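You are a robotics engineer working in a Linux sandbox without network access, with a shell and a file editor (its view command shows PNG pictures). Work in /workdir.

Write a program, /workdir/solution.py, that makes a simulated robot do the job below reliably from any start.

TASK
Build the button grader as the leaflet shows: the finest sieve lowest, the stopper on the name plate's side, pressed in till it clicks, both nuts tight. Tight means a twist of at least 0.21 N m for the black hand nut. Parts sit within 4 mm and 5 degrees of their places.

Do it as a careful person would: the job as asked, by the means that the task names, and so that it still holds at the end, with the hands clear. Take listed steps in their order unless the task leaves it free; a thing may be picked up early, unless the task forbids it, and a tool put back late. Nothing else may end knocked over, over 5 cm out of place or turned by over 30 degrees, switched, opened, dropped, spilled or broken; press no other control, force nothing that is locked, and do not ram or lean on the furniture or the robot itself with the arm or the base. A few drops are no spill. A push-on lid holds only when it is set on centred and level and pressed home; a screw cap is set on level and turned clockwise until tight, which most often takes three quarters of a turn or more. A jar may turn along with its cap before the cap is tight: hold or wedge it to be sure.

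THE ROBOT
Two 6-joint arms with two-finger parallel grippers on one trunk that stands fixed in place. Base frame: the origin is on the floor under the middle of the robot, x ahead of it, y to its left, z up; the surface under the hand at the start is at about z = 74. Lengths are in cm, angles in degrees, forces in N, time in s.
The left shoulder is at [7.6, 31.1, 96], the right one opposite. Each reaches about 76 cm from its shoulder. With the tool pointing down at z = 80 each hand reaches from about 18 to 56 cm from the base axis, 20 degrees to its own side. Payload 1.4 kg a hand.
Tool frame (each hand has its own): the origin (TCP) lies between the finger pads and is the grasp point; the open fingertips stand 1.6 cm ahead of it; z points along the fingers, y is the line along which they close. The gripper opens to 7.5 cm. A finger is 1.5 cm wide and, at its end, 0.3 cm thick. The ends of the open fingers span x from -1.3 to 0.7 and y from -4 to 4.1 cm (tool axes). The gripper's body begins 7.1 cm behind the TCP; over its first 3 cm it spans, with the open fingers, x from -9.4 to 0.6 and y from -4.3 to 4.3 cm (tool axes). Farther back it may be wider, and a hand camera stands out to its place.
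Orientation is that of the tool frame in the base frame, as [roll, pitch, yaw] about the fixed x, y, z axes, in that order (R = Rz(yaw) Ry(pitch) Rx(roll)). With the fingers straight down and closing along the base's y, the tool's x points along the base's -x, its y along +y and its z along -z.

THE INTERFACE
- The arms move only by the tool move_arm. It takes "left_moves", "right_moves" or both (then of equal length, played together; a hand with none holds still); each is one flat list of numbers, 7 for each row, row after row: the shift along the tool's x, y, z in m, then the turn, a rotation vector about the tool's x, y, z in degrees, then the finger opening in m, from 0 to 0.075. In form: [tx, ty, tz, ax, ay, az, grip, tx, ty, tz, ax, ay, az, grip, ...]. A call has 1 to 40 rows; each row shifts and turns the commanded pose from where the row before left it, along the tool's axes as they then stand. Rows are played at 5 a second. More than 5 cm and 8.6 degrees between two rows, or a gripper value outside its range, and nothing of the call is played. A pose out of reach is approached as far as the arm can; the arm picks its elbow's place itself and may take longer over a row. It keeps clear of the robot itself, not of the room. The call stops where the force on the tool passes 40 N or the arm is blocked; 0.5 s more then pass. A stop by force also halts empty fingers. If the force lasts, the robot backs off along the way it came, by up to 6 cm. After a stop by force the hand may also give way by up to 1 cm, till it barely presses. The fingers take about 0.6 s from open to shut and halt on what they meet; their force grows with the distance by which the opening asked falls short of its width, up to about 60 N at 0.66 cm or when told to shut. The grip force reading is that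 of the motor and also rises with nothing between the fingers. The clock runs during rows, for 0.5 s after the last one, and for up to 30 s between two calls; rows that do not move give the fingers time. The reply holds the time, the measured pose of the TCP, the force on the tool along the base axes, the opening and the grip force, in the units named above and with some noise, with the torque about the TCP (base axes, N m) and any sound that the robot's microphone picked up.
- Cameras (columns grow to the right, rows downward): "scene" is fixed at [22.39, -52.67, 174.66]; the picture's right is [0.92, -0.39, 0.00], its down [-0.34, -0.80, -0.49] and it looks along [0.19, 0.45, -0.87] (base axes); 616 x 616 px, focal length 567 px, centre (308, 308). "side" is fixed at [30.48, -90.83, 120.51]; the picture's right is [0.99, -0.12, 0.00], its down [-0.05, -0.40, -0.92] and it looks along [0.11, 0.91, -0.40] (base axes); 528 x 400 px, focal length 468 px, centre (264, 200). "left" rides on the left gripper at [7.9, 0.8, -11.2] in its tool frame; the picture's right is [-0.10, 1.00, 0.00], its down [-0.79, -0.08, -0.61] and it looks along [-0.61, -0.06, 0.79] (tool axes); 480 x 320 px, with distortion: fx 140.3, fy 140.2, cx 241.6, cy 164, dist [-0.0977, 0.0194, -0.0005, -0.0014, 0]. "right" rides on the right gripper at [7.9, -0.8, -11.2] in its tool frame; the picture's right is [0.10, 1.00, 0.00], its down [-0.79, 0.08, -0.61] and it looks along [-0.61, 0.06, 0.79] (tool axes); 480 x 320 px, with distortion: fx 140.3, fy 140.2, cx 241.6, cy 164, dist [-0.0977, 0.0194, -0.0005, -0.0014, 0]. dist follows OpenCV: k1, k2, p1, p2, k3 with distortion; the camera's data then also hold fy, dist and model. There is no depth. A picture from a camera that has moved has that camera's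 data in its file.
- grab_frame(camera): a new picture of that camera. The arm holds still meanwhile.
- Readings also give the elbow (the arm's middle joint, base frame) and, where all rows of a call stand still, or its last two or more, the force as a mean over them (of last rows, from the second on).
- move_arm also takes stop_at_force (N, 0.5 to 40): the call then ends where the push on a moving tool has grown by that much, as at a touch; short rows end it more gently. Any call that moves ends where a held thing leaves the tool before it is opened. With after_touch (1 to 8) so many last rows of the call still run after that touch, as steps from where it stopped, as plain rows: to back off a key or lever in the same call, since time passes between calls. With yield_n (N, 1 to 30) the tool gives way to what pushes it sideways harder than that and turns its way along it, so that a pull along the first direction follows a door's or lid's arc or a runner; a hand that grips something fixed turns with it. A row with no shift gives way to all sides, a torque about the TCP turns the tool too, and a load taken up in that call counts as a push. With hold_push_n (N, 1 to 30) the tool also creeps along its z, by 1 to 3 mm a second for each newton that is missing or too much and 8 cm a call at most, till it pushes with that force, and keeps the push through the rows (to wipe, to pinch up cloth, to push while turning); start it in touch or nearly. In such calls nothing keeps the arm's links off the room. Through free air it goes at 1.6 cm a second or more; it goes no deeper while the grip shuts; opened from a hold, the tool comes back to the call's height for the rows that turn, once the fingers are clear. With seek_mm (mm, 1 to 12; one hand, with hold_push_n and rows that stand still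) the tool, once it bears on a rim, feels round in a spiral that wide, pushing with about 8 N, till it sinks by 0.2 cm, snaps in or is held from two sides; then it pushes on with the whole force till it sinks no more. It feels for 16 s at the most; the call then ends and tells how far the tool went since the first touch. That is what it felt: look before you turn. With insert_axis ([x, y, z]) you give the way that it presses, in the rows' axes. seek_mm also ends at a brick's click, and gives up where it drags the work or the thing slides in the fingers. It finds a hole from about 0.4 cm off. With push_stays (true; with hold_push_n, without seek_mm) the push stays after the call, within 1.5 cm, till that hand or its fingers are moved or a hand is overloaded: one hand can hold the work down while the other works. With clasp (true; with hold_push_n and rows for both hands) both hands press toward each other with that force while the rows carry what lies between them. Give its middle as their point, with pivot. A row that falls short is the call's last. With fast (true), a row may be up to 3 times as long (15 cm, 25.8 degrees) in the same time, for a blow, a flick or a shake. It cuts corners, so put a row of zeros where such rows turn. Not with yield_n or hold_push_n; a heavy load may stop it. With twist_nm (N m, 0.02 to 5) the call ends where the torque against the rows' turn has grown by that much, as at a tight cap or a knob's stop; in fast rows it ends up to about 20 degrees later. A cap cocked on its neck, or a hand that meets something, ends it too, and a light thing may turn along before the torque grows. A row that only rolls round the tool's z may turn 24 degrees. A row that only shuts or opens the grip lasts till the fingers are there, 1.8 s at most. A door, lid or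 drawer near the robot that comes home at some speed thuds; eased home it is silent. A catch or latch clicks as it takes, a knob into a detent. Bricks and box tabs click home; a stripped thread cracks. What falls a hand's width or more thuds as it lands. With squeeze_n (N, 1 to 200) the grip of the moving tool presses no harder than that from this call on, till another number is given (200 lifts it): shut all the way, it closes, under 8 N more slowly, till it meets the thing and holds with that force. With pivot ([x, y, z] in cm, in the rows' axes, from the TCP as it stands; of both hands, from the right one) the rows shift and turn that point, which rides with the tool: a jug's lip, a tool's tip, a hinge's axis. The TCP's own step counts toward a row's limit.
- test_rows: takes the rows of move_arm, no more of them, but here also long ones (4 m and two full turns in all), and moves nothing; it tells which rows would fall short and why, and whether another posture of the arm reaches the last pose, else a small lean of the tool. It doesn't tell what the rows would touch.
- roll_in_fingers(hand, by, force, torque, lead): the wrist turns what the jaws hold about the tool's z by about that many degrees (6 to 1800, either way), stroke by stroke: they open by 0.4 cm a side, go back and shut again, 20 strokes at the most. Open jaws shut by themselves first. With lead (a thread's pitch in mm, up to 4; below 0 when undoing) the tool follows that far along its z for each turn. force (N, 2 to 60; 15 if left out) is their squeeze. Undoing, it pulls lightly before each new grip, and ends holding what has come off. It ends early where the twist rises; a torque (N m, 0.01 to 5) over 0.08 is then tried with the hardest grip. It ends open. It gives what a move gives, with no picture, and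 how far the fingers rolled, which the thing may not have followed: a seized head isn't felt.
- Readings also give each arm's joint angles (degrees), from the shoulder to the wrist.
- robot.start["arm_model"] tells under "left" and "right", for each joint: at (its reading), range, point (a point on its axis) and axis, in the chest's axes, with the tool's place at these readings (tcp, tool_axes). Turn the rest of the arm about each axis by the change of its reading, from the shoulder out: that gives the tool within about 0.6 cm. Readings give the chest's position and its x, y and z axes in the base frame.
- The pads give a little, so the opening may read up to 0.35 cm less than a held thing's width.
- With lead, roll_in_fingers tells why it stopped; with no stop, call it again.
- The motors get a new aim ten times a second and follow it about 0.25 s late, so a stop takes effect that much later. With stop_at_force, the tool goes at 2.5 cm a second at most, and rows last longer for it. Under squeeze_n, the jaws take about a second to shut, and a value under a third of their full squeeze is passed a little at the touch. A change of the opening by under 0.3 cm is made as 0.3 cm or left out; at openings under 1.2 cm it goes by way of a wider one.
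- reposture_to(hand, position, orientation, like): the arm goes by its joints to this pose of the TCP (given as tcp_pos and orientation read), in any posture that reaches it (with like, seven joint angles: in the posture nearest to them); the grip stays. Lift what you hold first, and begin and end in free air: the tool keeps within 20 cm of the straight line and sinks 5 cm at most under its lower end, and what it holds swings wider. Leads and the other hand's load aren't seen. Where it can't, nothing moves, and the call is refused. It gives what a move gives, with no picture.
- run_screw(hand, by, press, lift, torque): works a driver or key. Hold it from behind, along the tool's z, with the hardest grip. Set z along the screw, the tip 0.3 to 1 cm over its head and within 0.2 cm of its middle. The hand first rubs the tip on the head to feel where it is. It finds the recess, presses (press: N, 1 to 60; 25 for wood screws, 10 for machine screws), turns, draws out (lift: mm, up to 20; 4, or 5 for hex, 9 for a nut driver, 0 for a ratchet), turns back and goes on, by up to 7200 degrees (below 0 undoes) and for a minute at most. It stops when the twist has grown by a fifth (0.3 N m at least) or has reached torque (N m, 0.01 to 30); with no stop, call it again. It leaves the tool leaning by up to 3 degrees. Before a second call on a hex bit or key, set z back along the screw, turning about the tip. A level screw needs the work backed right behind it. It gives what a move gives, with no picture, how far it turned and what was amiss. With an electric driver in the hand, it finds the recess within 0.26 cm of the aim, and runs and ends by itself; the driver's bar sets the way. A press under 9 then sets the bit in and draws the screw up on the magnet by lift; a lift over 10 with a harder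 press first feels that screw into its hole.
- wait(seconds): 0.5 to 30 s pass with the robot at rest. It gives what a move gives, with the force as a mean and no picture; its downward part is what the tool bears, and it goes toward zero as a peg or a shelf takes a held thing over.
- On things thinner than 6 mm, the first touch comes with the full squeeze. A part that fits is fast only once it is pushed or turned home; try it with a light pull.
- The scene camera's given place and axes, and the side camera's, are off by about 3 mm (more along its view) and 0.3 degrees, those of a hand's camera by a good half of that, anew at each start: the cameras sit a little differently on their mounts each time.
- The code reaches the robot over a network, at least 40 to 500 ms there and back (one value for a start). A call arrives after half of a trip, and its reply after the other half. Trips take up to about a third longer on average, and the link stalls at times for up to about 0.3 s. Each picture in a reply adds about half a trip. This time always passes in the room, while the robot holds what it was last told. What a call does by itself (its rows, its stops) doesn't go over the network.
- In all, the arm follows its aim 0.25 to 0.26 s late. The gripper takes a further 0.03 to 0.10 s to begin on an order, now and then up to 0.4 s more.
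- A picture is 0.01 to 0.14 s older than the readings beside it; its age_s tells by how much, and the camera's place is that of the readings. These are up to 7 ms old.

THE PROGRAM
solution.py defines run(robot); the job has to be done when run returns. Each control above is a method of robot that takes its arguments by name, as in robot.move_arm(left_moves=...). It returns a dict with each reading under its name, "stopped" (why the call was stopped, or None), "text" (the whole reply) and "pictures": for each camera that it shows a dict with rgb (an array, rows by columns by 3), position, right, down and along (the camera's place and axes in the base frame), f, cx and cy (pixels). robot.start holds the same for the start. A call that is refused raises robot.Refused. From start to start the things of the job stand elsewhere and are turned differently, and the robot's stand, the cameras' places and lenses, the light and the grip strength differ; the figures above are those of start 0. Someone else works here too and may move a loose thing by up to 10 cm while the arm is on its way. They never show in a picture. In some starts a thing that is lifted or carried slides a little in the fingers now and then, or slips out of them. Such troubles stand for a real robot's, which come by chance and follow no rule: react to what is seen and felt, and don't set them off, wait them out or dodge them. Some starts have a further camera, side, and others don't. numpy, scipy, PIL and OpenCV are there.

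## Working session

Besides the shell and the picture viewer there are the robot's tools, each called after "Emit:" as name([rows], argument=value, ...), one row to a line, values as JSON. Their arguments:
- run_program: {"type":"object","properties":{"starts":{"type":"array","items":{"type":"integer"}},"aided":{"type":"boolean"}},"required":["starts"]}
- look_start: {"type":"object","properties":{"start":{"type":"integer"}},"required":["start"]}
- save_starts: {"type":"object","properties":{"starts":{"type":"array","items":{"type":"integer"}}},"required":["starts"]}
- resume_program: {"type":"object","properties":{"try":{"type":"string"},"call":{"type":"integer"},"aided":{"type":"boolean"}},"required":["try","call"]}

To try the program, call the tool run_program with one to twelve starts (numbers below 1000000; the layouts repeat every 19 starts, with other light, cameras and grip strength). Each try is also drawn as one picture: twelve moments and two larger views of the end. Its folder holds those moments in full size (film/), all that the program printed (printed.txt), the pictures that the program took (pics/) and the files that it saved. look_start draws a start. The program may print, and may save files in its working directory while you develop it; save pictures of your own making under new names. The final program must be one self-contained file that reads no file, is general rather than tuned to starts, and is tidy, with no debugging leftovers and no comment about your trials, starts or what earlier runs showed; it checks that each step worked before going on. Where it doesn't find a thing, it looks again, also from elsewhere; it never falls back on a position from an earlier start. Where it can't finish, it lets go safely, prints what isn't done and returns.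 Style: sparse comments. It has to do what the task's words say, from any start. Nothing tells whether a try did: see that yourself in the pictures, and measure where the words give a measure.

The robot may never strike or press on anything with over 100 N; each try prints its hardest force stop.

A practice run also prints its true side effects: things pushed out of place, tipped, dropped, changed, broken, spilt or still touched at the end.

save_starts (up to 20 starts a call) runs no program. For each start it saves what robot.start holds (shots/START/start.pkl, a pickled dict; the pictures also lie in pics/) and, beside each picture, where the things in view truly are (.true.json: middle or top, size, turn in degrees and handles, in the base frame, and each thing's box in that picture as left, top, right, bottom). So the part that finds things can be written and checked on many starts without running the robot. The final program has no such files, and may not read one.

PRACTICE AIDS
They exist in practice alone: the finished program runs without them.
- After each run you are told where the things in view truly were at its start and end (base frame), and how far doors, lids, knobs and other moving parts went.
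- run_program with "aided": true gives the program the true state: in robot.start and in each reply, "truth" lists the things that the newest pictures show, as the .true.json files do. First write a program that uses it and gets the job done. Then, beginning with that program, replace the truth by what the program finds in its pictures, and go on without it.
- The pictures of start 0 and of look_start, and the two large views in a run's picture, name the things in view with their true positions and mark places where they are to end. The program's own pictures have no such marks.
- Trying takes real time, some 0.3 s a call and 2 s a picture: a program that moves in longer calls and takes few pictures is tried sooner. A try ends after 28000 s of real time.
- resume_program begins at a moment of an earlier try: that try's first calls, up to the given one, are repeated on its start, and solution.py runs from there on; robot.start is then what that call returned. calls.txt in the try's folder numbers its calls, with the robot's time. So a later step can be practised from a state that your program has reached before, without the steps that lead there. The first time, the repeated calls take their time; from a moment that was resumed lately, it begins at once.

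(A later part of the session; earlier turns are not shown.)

```bash
cd /workdir && cat src/d_vision.py src/e_find.py
```

```text
# ---------------------------------------------------------------- fitting shapes to pictures

OPPONENT = np.array([[1 / 3, 1 / 3, 1 / 3], [1.2, -1.2, 0], [-0.75, -0.75, 1.5]])


def tones(rgb):
    """Lightness, redness and blueness, in which a change of light is only a shift."""
    return np.log(np.maximum(rgb, 0) + 12.0) @ OPPONENT.T


def shade(paint, slope):
    return SIDE_TONE[paint] + (TOP_TONE - SIDE_TONE)[paint] * np.clip(slope, 0, 1)[..., None]


def likeness(tone, paint, slope=1.0):
    return np.exp(-0.5 * (((tone - shade(paint, np.asarray(slope))) / TONE_SPREAD[paint]) ** 2).sum(-1))


def camera_pose(picture):
    u, _, vt = np.linalg.svd(np.c_[picture["right"], picture["down"], picture["along"]])
    return pose(picture["position"], u @ vt)


class View:
    def __init__(self, picture, camera):
        self.camera, self.light = camera, np.zeros(3)
        self.rgb = np.asarray(picture["rgb"], np.float32)
        self.focal = np.array([picture["f"], picture.get("fy", picture["f"])])
        self.centre = np.array([picture["cx"], picture["cy"]]) - 0.5
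        self.dist = np.asarray(picture.get("dist", np.zeros(5)), float)

    def lens(self, Q):
        x = np.clip(Q[..., :2] / np.maximum(Q[..., 2:], 1e-3), -9, 9)
        a, b, k = x[..., :1], x[..., 1:], self.dist
        r = a * a + b * b
        skew = np.concatenate([2 * k[2] * a * b + k[3] * (r + 2 * a * a), k[2] * (r + 2 * b * b) + 2 * k[3] * a * b], -1)
        return (x * (1 + k[0] * r + k[1] * r * r + k[4] * r ** 3) + skew) * self.focal + self.centre

    def project(self, P):
        return self.lens(apply(inv(self.camera.W), P))

    def inside(self, uv):
        return ((uv > 3) & (uv < np.array(self.rgb.shape[1::-1]) - 4)).all(-1)

    def pixels(self, uv):
        uv = uv.astype(np.float32)
        return cv2.remap(self.rgb, uv[..., 0], uv[..., 1], cv2.INTER_CUBIC, borderMode=cv2.BORDER_REPLICATE)

    def sample(self, P):
        """The tones at a grid of points in the room, and which of them lie in the picture."""
        Q = apply(inv(self.camera.W), P)
        uv = self.lens(Q)
        return tones(self.pixels(uv)) - self.light, self.inside(uv) & (Q[..., 2] > 1.5)

    def bare_table(self, P, scene):
        eye = self.camera.W[:3, 3]
        return cast(eye, unit(P.reshape(-1, 3) - eye), scene)[1].reshape(P.shape[:-1]) == PAINT["table"]

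    def measure_light(self, scene):
        self.light = np.zeros(3)
        P = grid(np.arange(33.0, 63), np.arange(-48.0, 56), TABLE)
        tone, shown = self.sample(P)
        tone = tone[shown & self.bare_table(P, scene)]
        self.light = np.median(tone, 0) if len(tone) > 30 else np.median(tones(self.rgb[:100]), (0, 1))

    def prefers(self, scene, other, body):
        """By how much the colours round a body agree better with one scene than with another, and on how many pixels."""
        eye, middle, s = self.camera.W[:3, 3], apply(body.W, body.shape.middle), np.linspace(-1, 1, 60)
        P = middle + grid(s, s, 0) @ np.linalg.svd((middle - eye)[None])[2][::-1] * body.shape.radius
        tone, shown = self.sample(P)
        rays = unit(P[shown] - eye)
        (_, paint, slope), (_, paint2, slope2) = cast(eye, rays, scene), cast(eye, rays, other)
        gain = (likeness(tone[shown], paint, slope) - likeness(tone[shown], paint2, slope2))[paint != paint2]
        area = (self.focal[0] * body.shape.radius / 30 / norm(middle - eye)) ** 2
        return np.array([gain.sum(), len(gain)]) * area


def grid(xs, ys, z):
    return np.stack(np.broadcast_arrays(xs[:, None], ys[None], float(z)), -1)


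def cast(eye, rays, scene):
    """Distance, paint and upward slope of the face that each ray meets first."""
    depth = np.where(rays[:, 2] < -1e-3, (TABLE - eye[2]) / np.minimum(rays[:, 2], -1e-3), 1e4)
    paint, slope = np.zeros(len(rays), int), np.ones(len(rays))
    for body in scene:
        W, shape = body.W, body.shape
        origin, local = apply(inv(W), eye), rays @ W[:3, :3]
        middle = shape.middle - origin
        near = np.flatnonzero(middle @ middle - (local @ middle) ** 2 < shape.radius ** 2)
        for normals, offsets, own in shape.solids if len(near) else ():
            rate = local[near] @ normals.T + 1e-12
            crossing = (offsets - normals @ origin) / rate
            entries = np.where(rate < 0, crossing, -1e9)
            entry = entries.max(1)
            hit = (entry > 0) & (entry < depth[near]) & (entry < np.where(rate > 0, crossing, 1e9).min(1))
            k = near[hit]
            depth[k], paint[k], slope[k] = entry[hit], own, normals[entries[hit].argmax(1)] @ W[2, :3]
    return depth, paint, slope


class Edges:
    """Points on the edges of bodies that a view should show, and the like edges near them in its picture."""

    def __init__(self, view, bodies, scene, reach):
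        self.view, self.bodies = view, bodies
        lens = view.camera.W
        eye, found = lens[:3, 3], []
        for k, body in enumerate(bodies):
            shape, W = body.shape, body.W
            sight = apply(inv(W), eye) - shape.points
            a, b = (sight * shape.face_a).sum(1) > 0, (sight * shape.face_b).sum(1) > 0
            chosen = np.flatnonzero((a != b) | (a & b & ((shape.face_a * shape.face_b).sum(1) < 0.5)))
            local, step = shape.points[chosen], shape.steps[chosen] @ W[:3, :3].T
            P = apply(W, local)
            uv = view.project(P)
            run = view.project(P + 0.1 * step) - uv
            keep = view.inside(uv) & ((P - eye) @ lens[:3, 2] > 1.5) & (shape.rank[chosen] < norm(run) * 4)
            found.append(np.c_[np.full(len(P), k), local, P, step, uv, unit(run)[:, ::-1] * (-1, 1)][keep])
        owner, local, P, step, uv, across = np.split(np.vstack(found), (1, 4, 7, 10, 12), 1)
        side = unit(np.cross(P - eye, step))
        scale = ((view.project(P + 0.01 * side) - uv) * across).sum(1) / 0.01 + 1e-9
        half = 0.5 * side / scale[:, None]
        depth, paint, slope = (x.reshape(2, -1) for x in cast(eye, unit(np.vstack([P - half, P + half]) - eye), scene))
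        expected = shade(paint, slope)
        contrast, rod = expected[1] - expected[0], (paint == PAINT["rod"]).sum(0) == 1
        keep = (depth.min(0) > norm(P - eye) - 0.25 - 3 / np.abs(scale)) & ((norm(contrast) > 0.12) | rod) \
            & (paint != PAINT["robot"]).all(0)
        self.owner, self.local, self.uv, self.across = owner[keep, 0].astype(int), local[keep], uv[keep], across[keep]
        self.match = np.zeros(keep.sum())
        if keep.any():
            self.search(contrast[keep], SHINY[paint[:, keep]].any(0), rod[keep], reach)

    def search(self, contrast, shiny, rod, reach):
        s = np.arange(-reach - 2, reach + 2.01, 0.5)
        across = self.across[:, None]
        line, along = self.uv[:, None] + s[:, None] * across, across[..., ::-1] * (1, -1)
        profile = sum(self.view.pixels(line + k * along) for k in (-0.8, 0, 0.8)) / 3
        steep, tone, s = norm(profile[:, 4:-2] - profile[:, 2:-4]), tones(profile), s[4:-4]
        weight = np.where(shiny[:, None, None], (0.3, 1, 1), 1.0)
        seen, wanted = (tone[:, 7:-1] - tone[:, 1:-7]) * weight, contrast[:, None] * weight
        like = np.clip(((unit(seen) * unit(wanted)).sum(-1) - 0.35) / 0.45, 0, 1) \
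            * np.clip((norm(seen) / (norm(wanted) + 1e-6) - 0.12) / 0.33, 0, 1)
        before, here, after = steep[:, :-2], steep[:, 1:-1], steep[:, 2:]
        quality = np.where(rod[:, None], 0.6, like) * np.clip((here - 3) / 12, 0, 1) * ((here > before) & (here >= after))
        offset = s + 0.25 * np.clip((before - after) / np.minimum(before - 2 * here + after, -1e-6), -1, 1)
        best = np.argsort(-quality * (1 - 0.3 * np.abs(s) / reach), 1)[:, :3]
        self.offset, self.quality = np.take_along_axis(offset, best, 1), np.take_along_axis(quality, best, 1)

    def equations(self, spread):
        """For each body: normal equations for its motion against the camera."""
        if not len(self.owner):
            return
        W = np.array([body.W for body in self.bodies])[self.owner]
        P = np.einsum("nij,nj->ni", W[:, :3, :3], self.local) + W[:, :3, 3]
        uv = self.view.project(P[:, None] + 0.01 * np.eye(4)[:, 1:])
        x = ((uv - self.uv[:, None]) * self.across[:, None]).sum(-1)
        gradient, error = (x[:, 1:] - x[:, :1]) / 0.01, x[:, :1] - self.offset
        belief = self.quality * np.exp(-0.5 * (error / spread) ** 2)
        weight = self.quality * belief / (belief.sum(1, keepdims=True) + 0.25) / (1.6 * spread) ** 2
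        self.match = (np.minimum(2 * self.quality, 1) * np.exp(-0.5 * error ** 2)).max(1)
        rows = np.c_[gradient, np.cross(P, gradient)]
        for k in np.unique(self.owner):
            own = self.owner == k
            yield self.bodies[k], rows[own].T @ (rows * weight.sum(1)[:, None])[own], rows[own].T @ (weight * error).sum(1)[own]

    def support(self, body):
        """How many edge points of the body should show, and how many of them do."""
        own = self.owner == self.bodies.index(body)
        return np.array([own.sum(), self.match[own].sum()])


class Belief:
    """A Kalman filter over the places of all things and the errors of arms and cameras."""

    def __init__(self):
        self.slots, self.cov = {}, np.zeros((0, 0))

    def reset(self, body, sigma):
        if body not in self.slots:
            self.slots[body] = slice(len(self.cov), len(self.cov) + body.size)
            self.cov = np.pad(self.cov, (0, body.size))
        self.loosen(body, sigma, 0.0)

    def loosen(self, body, sigma, keep=1.0, about=None):
        """Adds doubt along and about the body's axes, or those of another body."""
        k, ways = self.slots[body], np.diag(sigma)
        if about:
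            ways = np.linalg.solve(body.motion(), about.motion()) @ ways
        self.cov[k] *= keep
        self.cov[:, k] *= keep
        self.cov[k, k] += ways @ ways.T

    def coupling(self, body, other, motions):
        J = np.zeros((6, len(self.cov)))
        for sign, chain in ((1, body.chain()), (-1, other.chain() if other else ())):
            for link in chain:
                if link in self.slots:
                    if link not in motions:
                        motions[link] = link.motion()
                    J[:, self.slots[link]] += sign * motions[link]
        return J

    def doubt(self, body, other=None):
        """Standard deviations of a body's pose against another, in its own axes."""
        J = np.linalg.solve(body.motion(), self.coupling(body, other, {}))
        return np.sqrt(np.abs(np.diag(J @ self.cov @ J.T)))

    def shift(self, x):
        for body, k in self.slots.items():
            if np.abs(x[k]).max() > 1e-9:
                body.nudge(x[k])

    def fit(self, views, bodies, scene, reaches):
        """Moves everything till the edges of the bodies lie on those in the pictures; returns their support."""
        n = len(self.cov)
        moved, eye, slack = np.zeros(n), np.eye(n), np.diag(np.square([0.015] * 3 + [0.1] * 3))
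        for reach in reaches:
            edges = [Edges(view, bodies, scene, reach) for view in views]
            for spread in np.geomspace(0.7 * reach, max(0.2 * reach, 0.5), 4):
                H, g, motions = np.zeros((n, n)), np.zeros(n), {}
                for seen in edges:
                    for body, A, b in seen.equations(spread):
                        J = self.coupling(body, seen.view.camera, motions)
                        wanted, got = seen.support(body)
                        trust = 1.0 if reach > reaches[-1] else np.clip(got / wanted / 0.2 - 1, 0, 1)
                        soften = trust * np.linalg.inv(np.eye(6) + A @ motions[body] @ slack @ motions[body].T)
                        H, g = H + J.T @ soften @ A @ J, g + J.T @ soften @ b
                total = self.cov @ np.linalg.solve(eye + H @ self.cov, H @ moved - g)
                self.shift(total - moved)
                moved = total
        cov = np.linalg.solve(eye + self.cov @ H, self.cov)
        self.cov, self.edges = (cov + cov.T) / 2, edges
        return {body: sum(seen.support(body) for seen in edges) for body in bodies}


# ---------------------------------------------------------------- finding things

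# Height of the top face, its paints, and the turn after which it looks the same.
LOOKS = dict({kind: (3.0, (kind,), 90) for kind in TRAYS}, white=(3.0, ("white", "floor"), 90),
             base=(3.3, ("walnut", "frame"), 180), lid=(1.8, ("pine", "handle"), 180), bar=(1.2, ("bar",), 180),
             stopper=(2.1, ("orange",), 1), nut=(1.6, ("nut",), 1), buffer=(1.0, ("rubber",), 1))


@functools.lru_cache(None)
def stencils(kind, yaw, cell):
    """Seen from above: the weights of each paint of a thing, then of the table round it."""
    n = int((norm(SHAPES[kind].high[:2]) + 1.5) / cell)
    P, eye = grid(np.arange(-n, n + 1) * cell, np.arange(-n, n + 1) * cell, TABLE), np.array([0, 0, 3e3])
    paint = cast(eye, unit(P.reshape(-1, 3) - eye), [Body(flat(0, 0, TABLE, yaw), kind=kind)])[1].reshape(P.shape[:2])
    away = cv2.distanceTransform((paint == 0).astype(np.uint8), cv2.DIST_L2, 3) * cell
    masks = [paint == PAINT[name] for name in LOOKS[kind][1]] + [(away > 0.35) & (away < 1.25)]
    return np.float32([mask[::-1, ::-1] / mask.sum() for mask in masks])


def candidates(view, kind, others, count, level=TABLE):
    """Places where the colours of a picture are most like those of a kind of thing, best first."""
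    height, paints, period = LOOKS[kind]
    cell = 0.45 if SHAPES[kind].radius > 3 else 0.3
    P = grid(np.arange(10, 92, cell), np.arange(-62, 82, cell), level + height)
    tone, shown = view.sample(P)
    size = [fft.next_fast_len(n + 64, True) for n in shown.shape]
    maps = fft.rfft2(np.float32([likeness(tone, PAINT[name]) * shown for name in paints + ("table",)]).round(3), size)
    best, turn = np.zeros(shown.shape), np.zeros(shown.shape)
    for yaw in range(0, period, 6 if kind == "bar" else 10):
        weights = stencils(kind, yaw, cell)
        n = weights.shape[1] // 2
        *fills, margin = fft.irfft2(maps * fft.rfft2(weights, size), size)[:, n:n + P.shape[0], n:n + P.shape[1]]
        score = fills[0] * (0.5 + fills[-1] if len(fills) > 1 else 1) * (0.15 + margin)
        best, turn = np.maximum(best, score), np.where(score > best, yaw, turn)
    for body in others:
        best[(np.abs(apply(inv(body.W), P)[..., :2]) < body.shape.high[:2] + 0.5).all(-1)] = 0
    found = []
    while len(found) < count and best.max() > 0.06:
        k = np.unravel_index(best.argmax(), best.shape)
        found.append((best[k], flat(*P[k][:2], level, turn[k])))
        best[norm(P - P[k]) < 1 + SHAPES[kind].high[1]] = 0
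    return found
```

```bash
cd /workdir && cat src/f_arm.py src/g_world.py src/h_plan.py
```

```text
# ---------------------------------------------------------------- an arm with soft, sticking joints

STICKING = np.array([0.42, 0.65, 0.5, 0.38, 0.35, 0.36])
JITTER = np.array([0.1, 0.18, 0.24, 0.2, 0.14, 0.12])
JOINT_SETS = np.array(list(itertools.product((0, 1), repeat=6)))
STIFFNESS = np.radians([80, 80, 80, 10, 10, 10])
BACKLASH = 0.18
WEIGHTS = dict(dict.fromkeys(TRAYS, 1.2), lid=1.0, bar=1.2)
WOBBLE = np.array([0.08] * 3 + [0.15] * 3)
STRIDE = np.array([2.6, 2.6, 2.2, 6.5, 5.0, 5.0])
ARM_BALLS = ((2, (0, 0, 0), 4.5), (2, (7, 0, 5.5), 4.0), (2, (13, 0, 6), 3.6), (2, (19, 0, 6), 3.6),
             (2, (24.5, 0, 6), 4.5), (3, (4, 0, 3.5), 4.0), (3, (7.4, 0, 3.5), 4.0), (4, (0, 0, 0), 4.0))


@functools.lru_cache(None)
def tool_balls(width):
    """Balls (x, y, z, radius) that fill the gripper and its camera."""
    balls = [(-4.4, 0, z, 3.4) for z in (-12, -15)] + [(0.5, 0, -12.5, 1.6), (3, 0, -13, 1.5), (5.5, 0, -13, 1.5)]
    balls += [(8.5, y, -12, 1.7) for y in (-0.8, 0.8)]
    balls += [(x, y, -8.5, 1.5) for x in (-8.1, -5.6, -3.2, -0.7) for y in (-2.9, -1, 1, 2.9)]
    for z, r in ((1.35, 0.25), (0.3, 0.35), (-1, 0.5), (-2.4, 0.7), (-4, 0.95), (-5.8, 1.15)):
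        far = max(-1.3 - 1.2 * (1.6 - z), -9.4) + r
        balls += [(x, s * (width / 2 + r), z, r) for x in np.linspace(far, 0.7 - r, 2 + int(-far / 2)) for s in (1, -1)]
    return np.array(balls)


def read_pose(reply, name):
    return pose(reply[name + "_tcp_pos"], Rotation.from_euler("xyz", reply[name + "_orientation"], degrees=True).as_matrix())


class Arm:
    def __init__(self, name, belief, start):
        self.name, self.belief, self.side = name, belief, 1 if name == "left" else -1
        self.origin = pose(np.round(start["chest position"]) + (6, 30 * self.side, 0))
        self.shoulder = Body(self.origin @ twist(np.array([0, 0, 0, 0, -0.8, 0])))
        self.linkage = Linkage(self.shoulder)
        self.hand = Body(parent=self.linkage)
        self.command = read_pose(start, name)
        self.camera = Body(inv(self.command) @ camera_pose(start["pictures"][name]), self.hand)
        belief.reset(self.shoulder, (1.2, 0.4, 0.3, 0.3, 0.6, 0.3))
        belief.reset(self.linkage, (0.4, 0.5, 0.7, 3, 2, 3, 0, 0.03, 0.03, 0.2, 0.4, 0))
        belief.reset(self.hand, WOBBLE)
        belief.reset(self.camera, [0.17] * 3 + [0.2] * 3)
        self.linkage.set(joint_angles(inv(self.origin) @ self.command))
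        self.pushing, self.grip, self.held = np.zeros(6), 7.5, None
        self.forget()
        self.read(start)

    def read(self, reply, route=()):
        """Takes in a reply; the first joint's link trails its motor by a backlash."""
        before = self.linkage.q
        q = joint_angles(inv(self.origin) @ read_pose(reply, self.name))
        turn = before[0]
        if len(route):
            turn = route[-1][0]
        q[0] = np.clip(turn, q[0] - BACKLASH, q[0] + BACKLASH)
        keep = np.exp(-norm(q - before) / 25 - 0.1 * (len(route) > 0))
        self.hand.T = twist(keep * untwist(self.hand.T))
        self.belief.loosen(self.hand, WOBBLE * np.sqrt(1 - keep ** 2), keep)
        self.linkage.set(q)
        self.width, self.torque = reply[self.name + "_gripper_width"], np.array(reply[self.name + "_torque"])
        self.hand.shape = gripper_shape(round(self.width, 1))

    @property
    def place(self):
        return coordinates(self.hand.W)

    @property
    def lag(self):
        """How far the joints stand behind their command."""
        return joint_angles(inv(self.origin) @ self.command) - self.linkage.q

    def rough_angles(self, T):
        return joint_angles(inv(self.shoulder.W) @ T @ inv(self.hand.T))

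    def angles(self, T):
        """The joint readings at which the tool is truly at T."""
        return self.linkage.read_angles(self.rough_angles(T))

    def jacobian(self, point):
        """Shift of a point that rides on the tool, and turn, for a degree of each joint."""
        motion = self.linkage.motion()[:, :6]
        return np.vstack([motion[:3] + np.cross(motion[3:].T, point).T, np.degrees(motion[3:])])

    def lead_for(self, q, force):
        """By how much the command must lead each joint for the tool to bear its load and push with this force."""
        frames = np.array(link_frames(q))
        axes, points = frames[np.arange(6), :3, AXES], frames[:6, :3, 3]
        moments = np.cross(frames[6, :3, 3] - points, force)
        if self.held:
            moments += np.cross(apply(frames[6], self.held.T[:3, 3]) - points, WEIGHTS.get(self.held.kind, 0.15) * UP)
        return (axes * moments).sum(1) / 100 / STIFFNESS

    def trim(self, T, weights):
        """Joint angles that come near T by moving only the joints that gain more than they jitter, and the error now."""
        J = self.jacobian((self.held or self.hand).W[:3, 3]) * np.array(weights)[:, None]
        error = J @ (self.angles(T) - self.linkage.q)
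        some = J * JOINT_SETS[:, None]
        steps = np.linalg.solve(some.transpose(0, 2, 1) @ some + 5e-4 * np.eye(6), (error @ some)[..., None])[..., 0]
        cost = norm(steps @ J.T - error) ** 2 + 5e-4 * norm(steps) ** 2 + JOINT_SETS @ (norm(J.T) * JITTER) ** 2
        return self.linkage.q + steps[cost.argmin()], norm(error)

    def frames(self, q):
        return [self.shoulder.W @ frame for frame in link_frames(self.linkage.true_angles(q))]

    def balls(self, q, width, load=None):
        frames, tool = self.frames(q), tool_balls(round(width, 1))
        if load is not None:
            tool = np.vstack([tool, np.c_[load, np.zeros(len(load))]])
        links = np.stack([frames[k][..., :3, :] @ np.r_[centre, 1] for k, centre, _ in ARM_BALLS], -2)
        hand = np.einsum("...ij,nj->...ni", frames[-1][..., :3, :3], tool[:, :3]) + frames[-1][..., None, :3, 3]
        return np.concatenate([links, hand], -2), np.r_[[ball[2] for ball in ARM_BALLS], tool[:, 3]]

    def route(self, places, pace=1.0):
        """Joint angles, row by row, along straight legs through the places."""
        here, route = self.place, []
        for there in places:
            count = int(1.3 * norm((there - here) / STRIDE) / pace) + 1
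            s = np.arange(1, count + 1) / count
            s -= 0.1 * np.sin(2 * np.pi * s) * (count > 3)
            route += list(self.angles(tool_poses(here + s[:, None] * (there - here))))
            here = there
        return route

    def rows(self, route, force):
        """Rows whose command leads each joint by as much as it sticks; a joint that is to stay is not led."""
        rows, last, self.pushing = [], self.linkage.q, np.zeros(6)
        for q in route:
            self.pushing = np.clip(self.pushing + (q - last) / 0.12, -1, 1)
            self.force += unit(force - self.force) * min(norm(force - self.force), 3.0)
            aim = q + self.lead[:, 0] + self.pushing * self.lead[:, 1] + self.lead_for(q, self.force)
            target, last = self.origin @ link_frames(np.clip(aim, LOWEST - 1.5, HIGHEST + 1.5))[-1], q
            step = untwist(inv(self.command) @ target)
            for left in range(int(max(norm(step[:3]) / 4.5, norm(step[3:]) / 8)) + 1, 0, -1):
                step = untwist(inv(self.command) @ target) / left
                rows.append([*step[:3] / 100, *step[3:], self.grip / 100])
                self.command = self.command @ twist(step)
        return rows

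    def forget(self):
        """The lead that each joint needs has a steady part and one against the way it moves."""
        self.lead, self.lead_cov, self.force = np.c_[np.zeros(6), STICKING], np.zeros((6, 2, 2)), np.zeros(3)
        self.unsettle(3, 0.7)

    def unsettle(self, steady, sticking=0.0):
        self.lead_cov += np.diag([steady, sticking]) ** 2 * JITTER[:, None, None] ** 2

    def learn(self, before):
        """After a move through free air: a Kalman step on the leads."""
        moved = self.linkage.q - before
        self.unsettle(min(0.3 + 0.05 * norm(moved), 2.5), min(0.08 + 0.01 * norm(moved), 0.5))
        way = np.where(np.abs(self.pushing) > 0.95, self.pushing * (moved * self.pushing > -0.05),
                       np.sign(moved) * (np.abs(moved) > 0.25) * (norm(moved) < 3))
        shown = np.c_[np.abs(way), way]
        link = np.einsum("jab,jb->ja", self.lead_cov, shown)
        gain = link / ((link * shown).sum(1) + JITTER ** 2)[:, None]
        surprise = self.lag - self.lead_for(self.linkage.q, self.force) - (self.lead * shown).sum(1)
        self.lead += gain * np.clip(surprise, -1.5, 1.5)[:, None]
        self.lead_cov -= gain[:, :, None] * link[:, None]
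        self.lead[:, 1] = np.clip(self.lead[:, 1], 0.5 * STICKING, 1.7 * STICKING)


# ---------------------------------------------------------------- the room as the robot knows it

FLAT = np.array([1, 1, 0.02, 0.1, 0.1, 3])
WIDE, NARROW = (20, 12, 7, 4, 2.5), (8, 4, 2.5)
MAP_X, MAP_Y = np.arange(0.0, 100), np.arange(-70.0, 90)


class World:
    def __init__(self, robot):
        self.robot, self.belief, self.things, self.views = robot, Belief(), [], []
        self.arms = {name: Arm(name, self.belief, robot.start) for name in HANDS}
        self.cameras = {name: arm.camera for name, arm in self.arms.items()}
        for name, picture in robot.start["pictures"].items():
            if name not in self.cameras:
                self.cameras[name] = Body(camera_pose(picture))
                self.belief.reset(self.cameras[name], (0.4, 0.4, 0.7, 0.35, 0.35, 0.35))
        self.table = self.tall = None

    @property
    def scene(self):
        return self.things + [arm.hand for arm in self.arms.values()]

    def all(self, kind):
        return [thing for thing in self.things if thing.kind == kind]

    def other(self, arm):
        return self.arms["left" if arm.name == "right" else "right"]

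    def hang(self, thing, parent, W, sigma):
        thing.parent, thing.T = parent, W if parent is None else inv(parent.W) @ W
        self.belief.reset(thing, sigma)

    def look(self, *names):
        """Takes pictures and fits all known things to them; returns the views and each thing's support."""
        views = [View(self.robot.grab_frame(camera=name)["pictures"][name], self.cameras[name]) for name in names]
        support = {}
        if self.things:
            doubt = max(self.belief.doubt(view.camera, self.things[0])[3:].max() for view in views)
            support = self.belief.fit(views, self.things, self.scene, WIDE if doubt > 1.2 else NARROW)
        for name, view in zip(names, views):
            view.measure_light(self.scene)
            self.views.append((name, view, {arm: (arm.linkage.q, arm.hand.shape) for arm in self.arms.values()}))
        del self.views[:-20]
        return views, support

    def recall(self, count):
        """The last views, placed by what is now known of the arms, each with the grippers as they then stood."""
        recalled = []
        for name, view, postures in self.views[-count:]:
            hands = {arm.name: Body(arm.frames(q)[-1], shape=shape) for arm, (q, shape) in postures.items()}
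            view = copy.copy(view)
            view.camera = Body(hands[name].W @ self.cameras[name].T if name in hands else self.cameras[name].W)
            recalled.append((view, list(hands.values())))
        return recalled

    def judge(self, thing, views, still):
        """Fits a proposed thing to the views; the score is over 1 where edges and colours both agree."""
        own, edges, colours = Belief(), np.zeros(2), np.zeros(2)
        own.reset(thing, 2 * FLAT * (1, 1, 1, 1, 1, 2 * (thing.shape.radius > 3)))
        for k, (view, hands) in enumerate(views):
            own.loosen(thing, 0.15 * FLAT)
            edges += own.fit([view], [thing], still + hands + [thing], (4, 2.5) if k else (10, 6, 4, 2.5))[thing]
            colours += view.prefers(still + hands + [thing], still + hands, thing)
        return min(edges[1] / (edges[0] + 8) / 0.45, colours[0] / (colours[1] + 10) / 0.2)

    def turn_round(self, thing, views):
        """Settles which way round the name plate or the lid's hole is."""
        turned = Body(thing.W @ flat(0, 0, 0, 180), kind=thing.kind)
        still = [other for other in self.things if other is not thing and other.parent is None]
        gain, pixels = sum(view.prefers(still + hands + [turned], still + hands + [thing], thing) for view, hands in views)
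        if gain > 0:
            self.hang(thing, None, turned.W, 0.2 * FLAT)
        return abs(gain) / (pixels + 10)

    def search(self, kinds, count):
        """Looks for the missing things of these kinds in the last views."""
        views = self.recall(count)
        for kind in kinds:
            if len(self.all(kind)) == KIT[kind]:
                continue
            still = [thing for thing in self.things if thing.parent is None or thing.parent.kind == "base"]
            proposals = [(score, k, W) for k, (view, _) in enumerate(views) for score, W in candidates(view, kind, still, 3)]
            tried = []
            for _, k, W in sorted(proposals, key=lambda entry: -entry[0]):
                if len(tried) < 8 and all(norm(W[:3, 3] - thing.W[:3, 3]) > 2 or score < 1 for score, thing in tried):
                    thing = Body(W, kind=kind)
                    near = sorted(views, key=lambda entry: blur(entry[0], W) * (entry is not views[k]))[:4]
                    tried.append((self.judge(thing, near, still), thing))
                    if sum(score > 1.5 for score, _ in tried) == KIT[kind] - len(self.all(kind)):
                        break
            for score, thing in sorted(tried, key=lambda entry: -entry[0]):
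                apart = all(norm(thing.W[:3, 3] - twin.W[:3, 3]) > 2 for twin in self.all(kind))
                if score > 1 and apart and len(self.all(kind)) < KIT[kind]:
                    self.things.append(thing)
                    self.belief.reset(thing, FLAT * (1, 1, 1, 1, 1, thing.shape.radius > 3))
                    if kind in ("base", "lid"):
                        self.turn_round(thing, views)

    def map_table(self):
        """Where the bare table is, and how far each spot is from tall things behind the work."""
        P = grid(MAP_X, MAP_Y, TABLE)
        yes, no = np.zeros((2,) + P.shape[:2])
        for view, hands in self.recall(len(self.views)):
            tone, shown = view.sample(P)
            weight = shown * view.bare_table(P, self.things + hands) / norm(P - view.camera.W[:3, 3]) ** 2
            like = likeness(tone * (0.7, 1, 1), PAINT["table"]) > 0.25
            yes, no = yes + weight * like, no + weight * ~like
        table = yes > 0.6 * no
        for thing in self.things:
            table |= (np.abs(apply(inv(thing.W), P)[..., :2]) < thing.shape.high[:2] + 0.5).all(-1)
        foreign = cv2.morphologyEx(np.uint8(~table), cv2.MORPH_OPEN, np.ones((6, 6)))
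        self.table = cv2.distanceTransform(1 - foreign, cv2.DIST_L2, 5) - 1
        self.tall = cv2.distanceTransform(1 - foreign * (P[..., 0] > 50), cv2.DIST_L2, 5) - 0.5


def blur(view, W):
    """Centimetres to a pixel at a place; huge where the view does not hold it."""
    Q = apply(inv(view.camera.W), W[:3, 3])
    return norm(Q) / view.focal[0] if Q[2] > 2 and view.inside(view.lens(Q)) else 1e3


def lookup(chart, P):
    i, j = (np.clip(np.round(P[..., k] - axis[0]).astype(int), 0, len(axis) - 1) for k, axis in enumerate((MAP_X, MAP_Y)))
    return chart[i, j]


# ---------------------------------------------------------------- planning

PLATFORM = (0, 16.8, 43, 0, 0, 85)
# Width of the place where a thing is held, and the opening that goes round it.
WIDTHS = dict({kind: (0.8, 2.8) for kind in TRAYS}, lid=(2.1, 4.2), bar=(2.2, 4.2), buffer=(2.15, 4.0),
              nut=(2.9, 4.8), stopper=(2.95, 4.8))
Grasp = collections.namedtuple("Grasp", "T family opening width cost")


def hold(x, y, tip, heading, tilt):
    """The tool pose whose pads meet the upright line at (x, y) and reach down to the height tip."""
    across = -0.3 + 0.016 * tilt
    drop = ((0.7 if tilt > 0 else -1.3) - across) * np.sin(np.radians(tilt))
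    return tool_poses((x, y, tip + drop, heading, tilt, 0)) @ pose((-across, 0, -1.6))


@functools.lru_cache(None)
def grasps(kind):
    """Ways to hold a thing; those of one family differ only by a turn that leaves the thing the same."""
    found, (width, opening) = [], WIDTHS[kind]
    for tilt in range(-15, 56 if kind in TRAYS else 46, 5):
        cost = (max(abs(tilt - 12) - 8, 0) / 14) ** 2
        if kind in TRAYS:
            for way, s, quarter in itertools.product((1, -1), (-3, -1.5, 0, 1.5), range(4)):
                T = flat(0, 0, 0, 90 * quarter) @ hold(s, 5.29 * way, max(1.25, 0.07 * tilt - 1.9), 0, tilt)
                found.append(Grasp(T, (tilt, way, s), opening, width, cost + 0.1 * s * s))
        elif kind == "lid":
            for way, s in itertools.product((0, 180), (-1.5, 0, 1.5)):
                found.append(Grasp(flat(0, 0, 0, way) @ hold(s, 0, 1.7, 0, tilt), (tilt, way, s), opening, width, cost + 0.1 * s * s))
            found += [Grasp(hold(0, 0, 1.7, way, tilt), (tilt, way), 7.5, 5.9, cost + 1) for way in (90, -90)]
        elif kind == "bar":
            for way, s in itertools.product((0, 180), (-4, -2, 0, 2)):
                found.append(Grasp(flat(0, 0, 0, way) @ hold(s, 0, 0.15, 0, tilt), (tilt, s), opening, width, cost + 0.08 * s * s))
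        else:
            tip = dict(buffer=0.15, nut=0.4, stopper=1.05)[kind]
            found += [Grasp(hold(0, 0, tip, heading, tilt), tilt, opening, width, cost) for heading in range(0, 360, 10)]
    return found


def load_points(kind, in_hand):
    shape = SHAPES[kind]
    return apply(in_hand, shape.points[shape.rank < 80 / len(shape.points)])


def shortfall(value, need, want):
    return np.where(value < need, np.inf, np.clip((want - value) / (want - need), 0, 1) ** 2)


def slack(q):
    return np.minimum(q - LOWEST, HIGHEST - q).min(-1)


class Planner:
    """Judges the poses of one arm among the things that stand round it."""

    def __init__(self, world, arm, things=None, neighbour=True):
        self.world, self.arm = world, arm
        things = [thing for thing in world.things if thing.parent is not arm.hand] if things is None else things
        blocks = [(np.eye(4), PLATFORM)] + [(thing.W, block) for thing in things for block in BLOCKS[thing.kind]]
        if neighbour:
            other = world.other(arm)
            centres, radii = other.balls(other.linkage.q, other.width)
            chosen = (radii > 3) | (np.arange(len(radii)) % 3 == 0)
            blocks += [(pose(c), (0, 0, 0, r + 0.7, -r - 0.5, r + 0.5)) for c, r in zip(centres[chosen], radii[chosen])]
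        self.frames = np.float32([inv(W @ pose((b[0], 0, (b[4] + b[5]) / 2))) for W, b in blocks])
        self.sizes = np.float32([(b[1], b[2], (b[5] - b[4]) / 2, b[3]) for _, b in blocks])

    def distances(self, P, chosen=slice(None)):
        frames, sizes = self.frames[chosen], self.sizes[chosen]
        local = (np.float32(P) @ frames[:, :3, :3].reshape(-1, 3).T).reshape(len(P), -1, 3) + frames[:, :3, 3]
        x, y, z = np.moveaxis(np.abs(local) - sizes[:, :3], -1, 0)
        side = np.hypot(np.maximum(x, 0), np.maximum(y, 0)) + np.minimum(np.maximum(x, y), 0) - sizes[:, 3]
        return np.hypot(np.maximum(side, 0), np.maximum(z, 0)) + np.minimum(np.maximum(side, z), 0)

    def room(self, q, width, load=None):
        """For each posture the least distance to things, to the table, and to what stands tall behind the work."""
        centres, radii = self.arm.balls(q, width, load)
        near = self.distances(centres[:, ::7].reshape(-1, 3)).min(0) < 11
        near[0] = True
        gaps = self.distances(centres.reshape(-1, 3), near).min(1).reshape(len(q), -1) - radii
        floor = (centres[..., 2] - radii - TABLE)
        tall = np.maximum(lookup(self.world.tall, centres) - radii, floor - 28) if self.world.tall is not None else floor + 9
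        return gaps.min(1), floor, tall.min(1)

    def pose_costs(self, width, *stages):
        """How awkward each of several short moves is; a stage holds one pose of each."""
        T = np.stack(stages, 1)
        cost = np.full(len(T), np.inf)
        usable = np.flatnonzero(slack(self.arm.rough_angles(T)).min(1) > -6)
        q = self.arm.angles(T[usable])
        cost[usable] = 6 * shortfall(slack(q).min(1), 0, 14) + np.square(q[:, 0, 4:] / (55, 100)).sum(1)
        q, usable = q[np.isfinite(cost[usable])], np.flatnonzero(np.isfinite(cost))
        for k in range(0, len(usable), 60):
            gap, floor, tall = self.room(q[k:k + 60].reshape(-1, 6), width)
            awkward = 8 * shortfall(gap, 0.15, 1.3) + 8 * shortfall(floor[:, :15].min(1), 0.3, 1.5) + 20 * shortfall(tall, -9, 2)
            cost[usable[k:k + 60]] += awkward.reshape(-1, len(stages)).max(1)
        return cost

    def path(self, goal, width, load=None):
        """Places to pass on a clear way to the goal, from a graph whose legs are checked when they are first wanted."""
        start, scale = self.arm.place, np.array([1, 1, 1, 5, 3, 2])

        def cost_of(places, need):
            q = self.arm.angles(tool_poses(places))
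            gap, floor, tall = self.room(q, width, load)
            gap = np.minimum(gap, floor.min(1))
            return 6 * shortfall(gap, need, 3.0) + shortfall(slack(q), spare, 6) + 30 * shortfall(tall, -9, 3), gap

        spare = min(0, slack(self.arm.linkage.q) - 1)
        ends = np.array([start, goal])
        need = np.minimum(cost_of(ends, -9)[1] - 0.15, 1.0)
        random = np.random.default_rng(0)
        share = random.uniform(-0.1, 1.1, (260, 1)) + random.normal(0, 0.2, (260, 6))
        nodes = start + share * (goal - start) + random.normal(0, 1, (260, 6)) * (8, 8, 5, 15, 0 if load is not None else 6, 0)
        nodes[:, 2] += 4
        nodes[:, 4:] = nodes[:, 4:] if load is None else (start + goal)[4:] / 2
        near = [end + (-back * np.cos(np.radians(end[3] * turn)), -back * np.sin(np.radians(end[3] * turn)), up, 0, 0, 0)
                for end in ends for up in (0, 3, 7, 13) for back, turn in ((0, 0), (6, 0), (13, 0), (6, 1), (13, 1))]
        nodes = np.vstack([near, nodes])
        nodes = np.vstack([ends, nodes[cost_of(nodes, 1.2)[0] < 3][:150]])
        lengths = norm((nodes[:, None] - nodes) / scale)
        costs, checked = lengths + 5, np.zeros(lengths.shape, bool)
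        for attempt in range(1200):
            total, previous = dijkstra(costs * np.where(checked, 1, 1.15 + attempt / 150), indices=1, return_predecessors=True)
            if np.isinf(total[0]):
                break
            way = [0]
            while way[-1] != 1:
                way.append(previous[way[-1]])
            legs = [leg for leg in zip(way, way[1:]) if not checked[leg]]
            if not legs:
                return nodes[way[1:]]
            for a, b in legs:
                places = np.linspace(nodes[a], nodes[b], int(lengths[a, b] / 1.2) + 3)
                least = np.min([0.3 * norm(places[:, :3] - end[:3]) + own for end, own in zip(ends, need)], 0)
                costs[a, b] = costs[b, a] = costs[a, b] + 1.2 * cost_of(places, np.minimum(least, 1.0))[0].sum()
                checked[a, b] = checked[b, a] = True
        raise Trouble(f"no clear way for the {self.arm.name} hand")

    def grasp_costs(self, kind, W, rise):
        """For each family of grasps its best member on a thing at W, with the cost."""
        options, best = grasps(kind), {}
        for opening in {grasp.opening for grasp in options}:
            some = [grasp for grasp in options if grasp.opening == opening]
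            T = W @ np.array([grasp.T for grasp in some])
            for grasp, cost in zip(some, self.pose_costs(opening, T, raised(T, rise))):
                if cost + grasp.cost < best.get(grasp.family, (np.inf,))[0]:
                    best[grasp.family] = (cost + grasp.cost, grasp)
        return best

    def stroke_costs(self, W, rise):
        """For each tilt the grasp from which a nut at W turns clockwise best, with the cost and the angle."""
        options, best = grasps("nut"), {}
        T = W @ np.array([grasp.T for grasp in options])
        costs = self.pose_costs(options[0].opening, T, raised(T, rise)).reshape(-1, 36)
        for steps in range(3, 12):
            worst = np.max([np.roll(costs, k, 1) for k in range(steps + 1)], 0).ravel()
            for grasp, cost in zip(options, worst + 10 * shortfall(steps, 2, 12)):
                if cost + grasp.cost < best.get(grasp.family, (np.inf,))[0]:
                    best[grasp.family] = (cost + grasp.cost, grasp, 10 * steps)
        return best

    def clear(self, kind, W):
        """Whether a thing at W would stand free on the table."""
        P = apply(W, SHAPES[kind].points[SHAPES[kind].points[:, 2] < 3.1][::3])
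        return self.distances(P).min() > 2.2 and lookup(self.world.table, P).min() > 2
```

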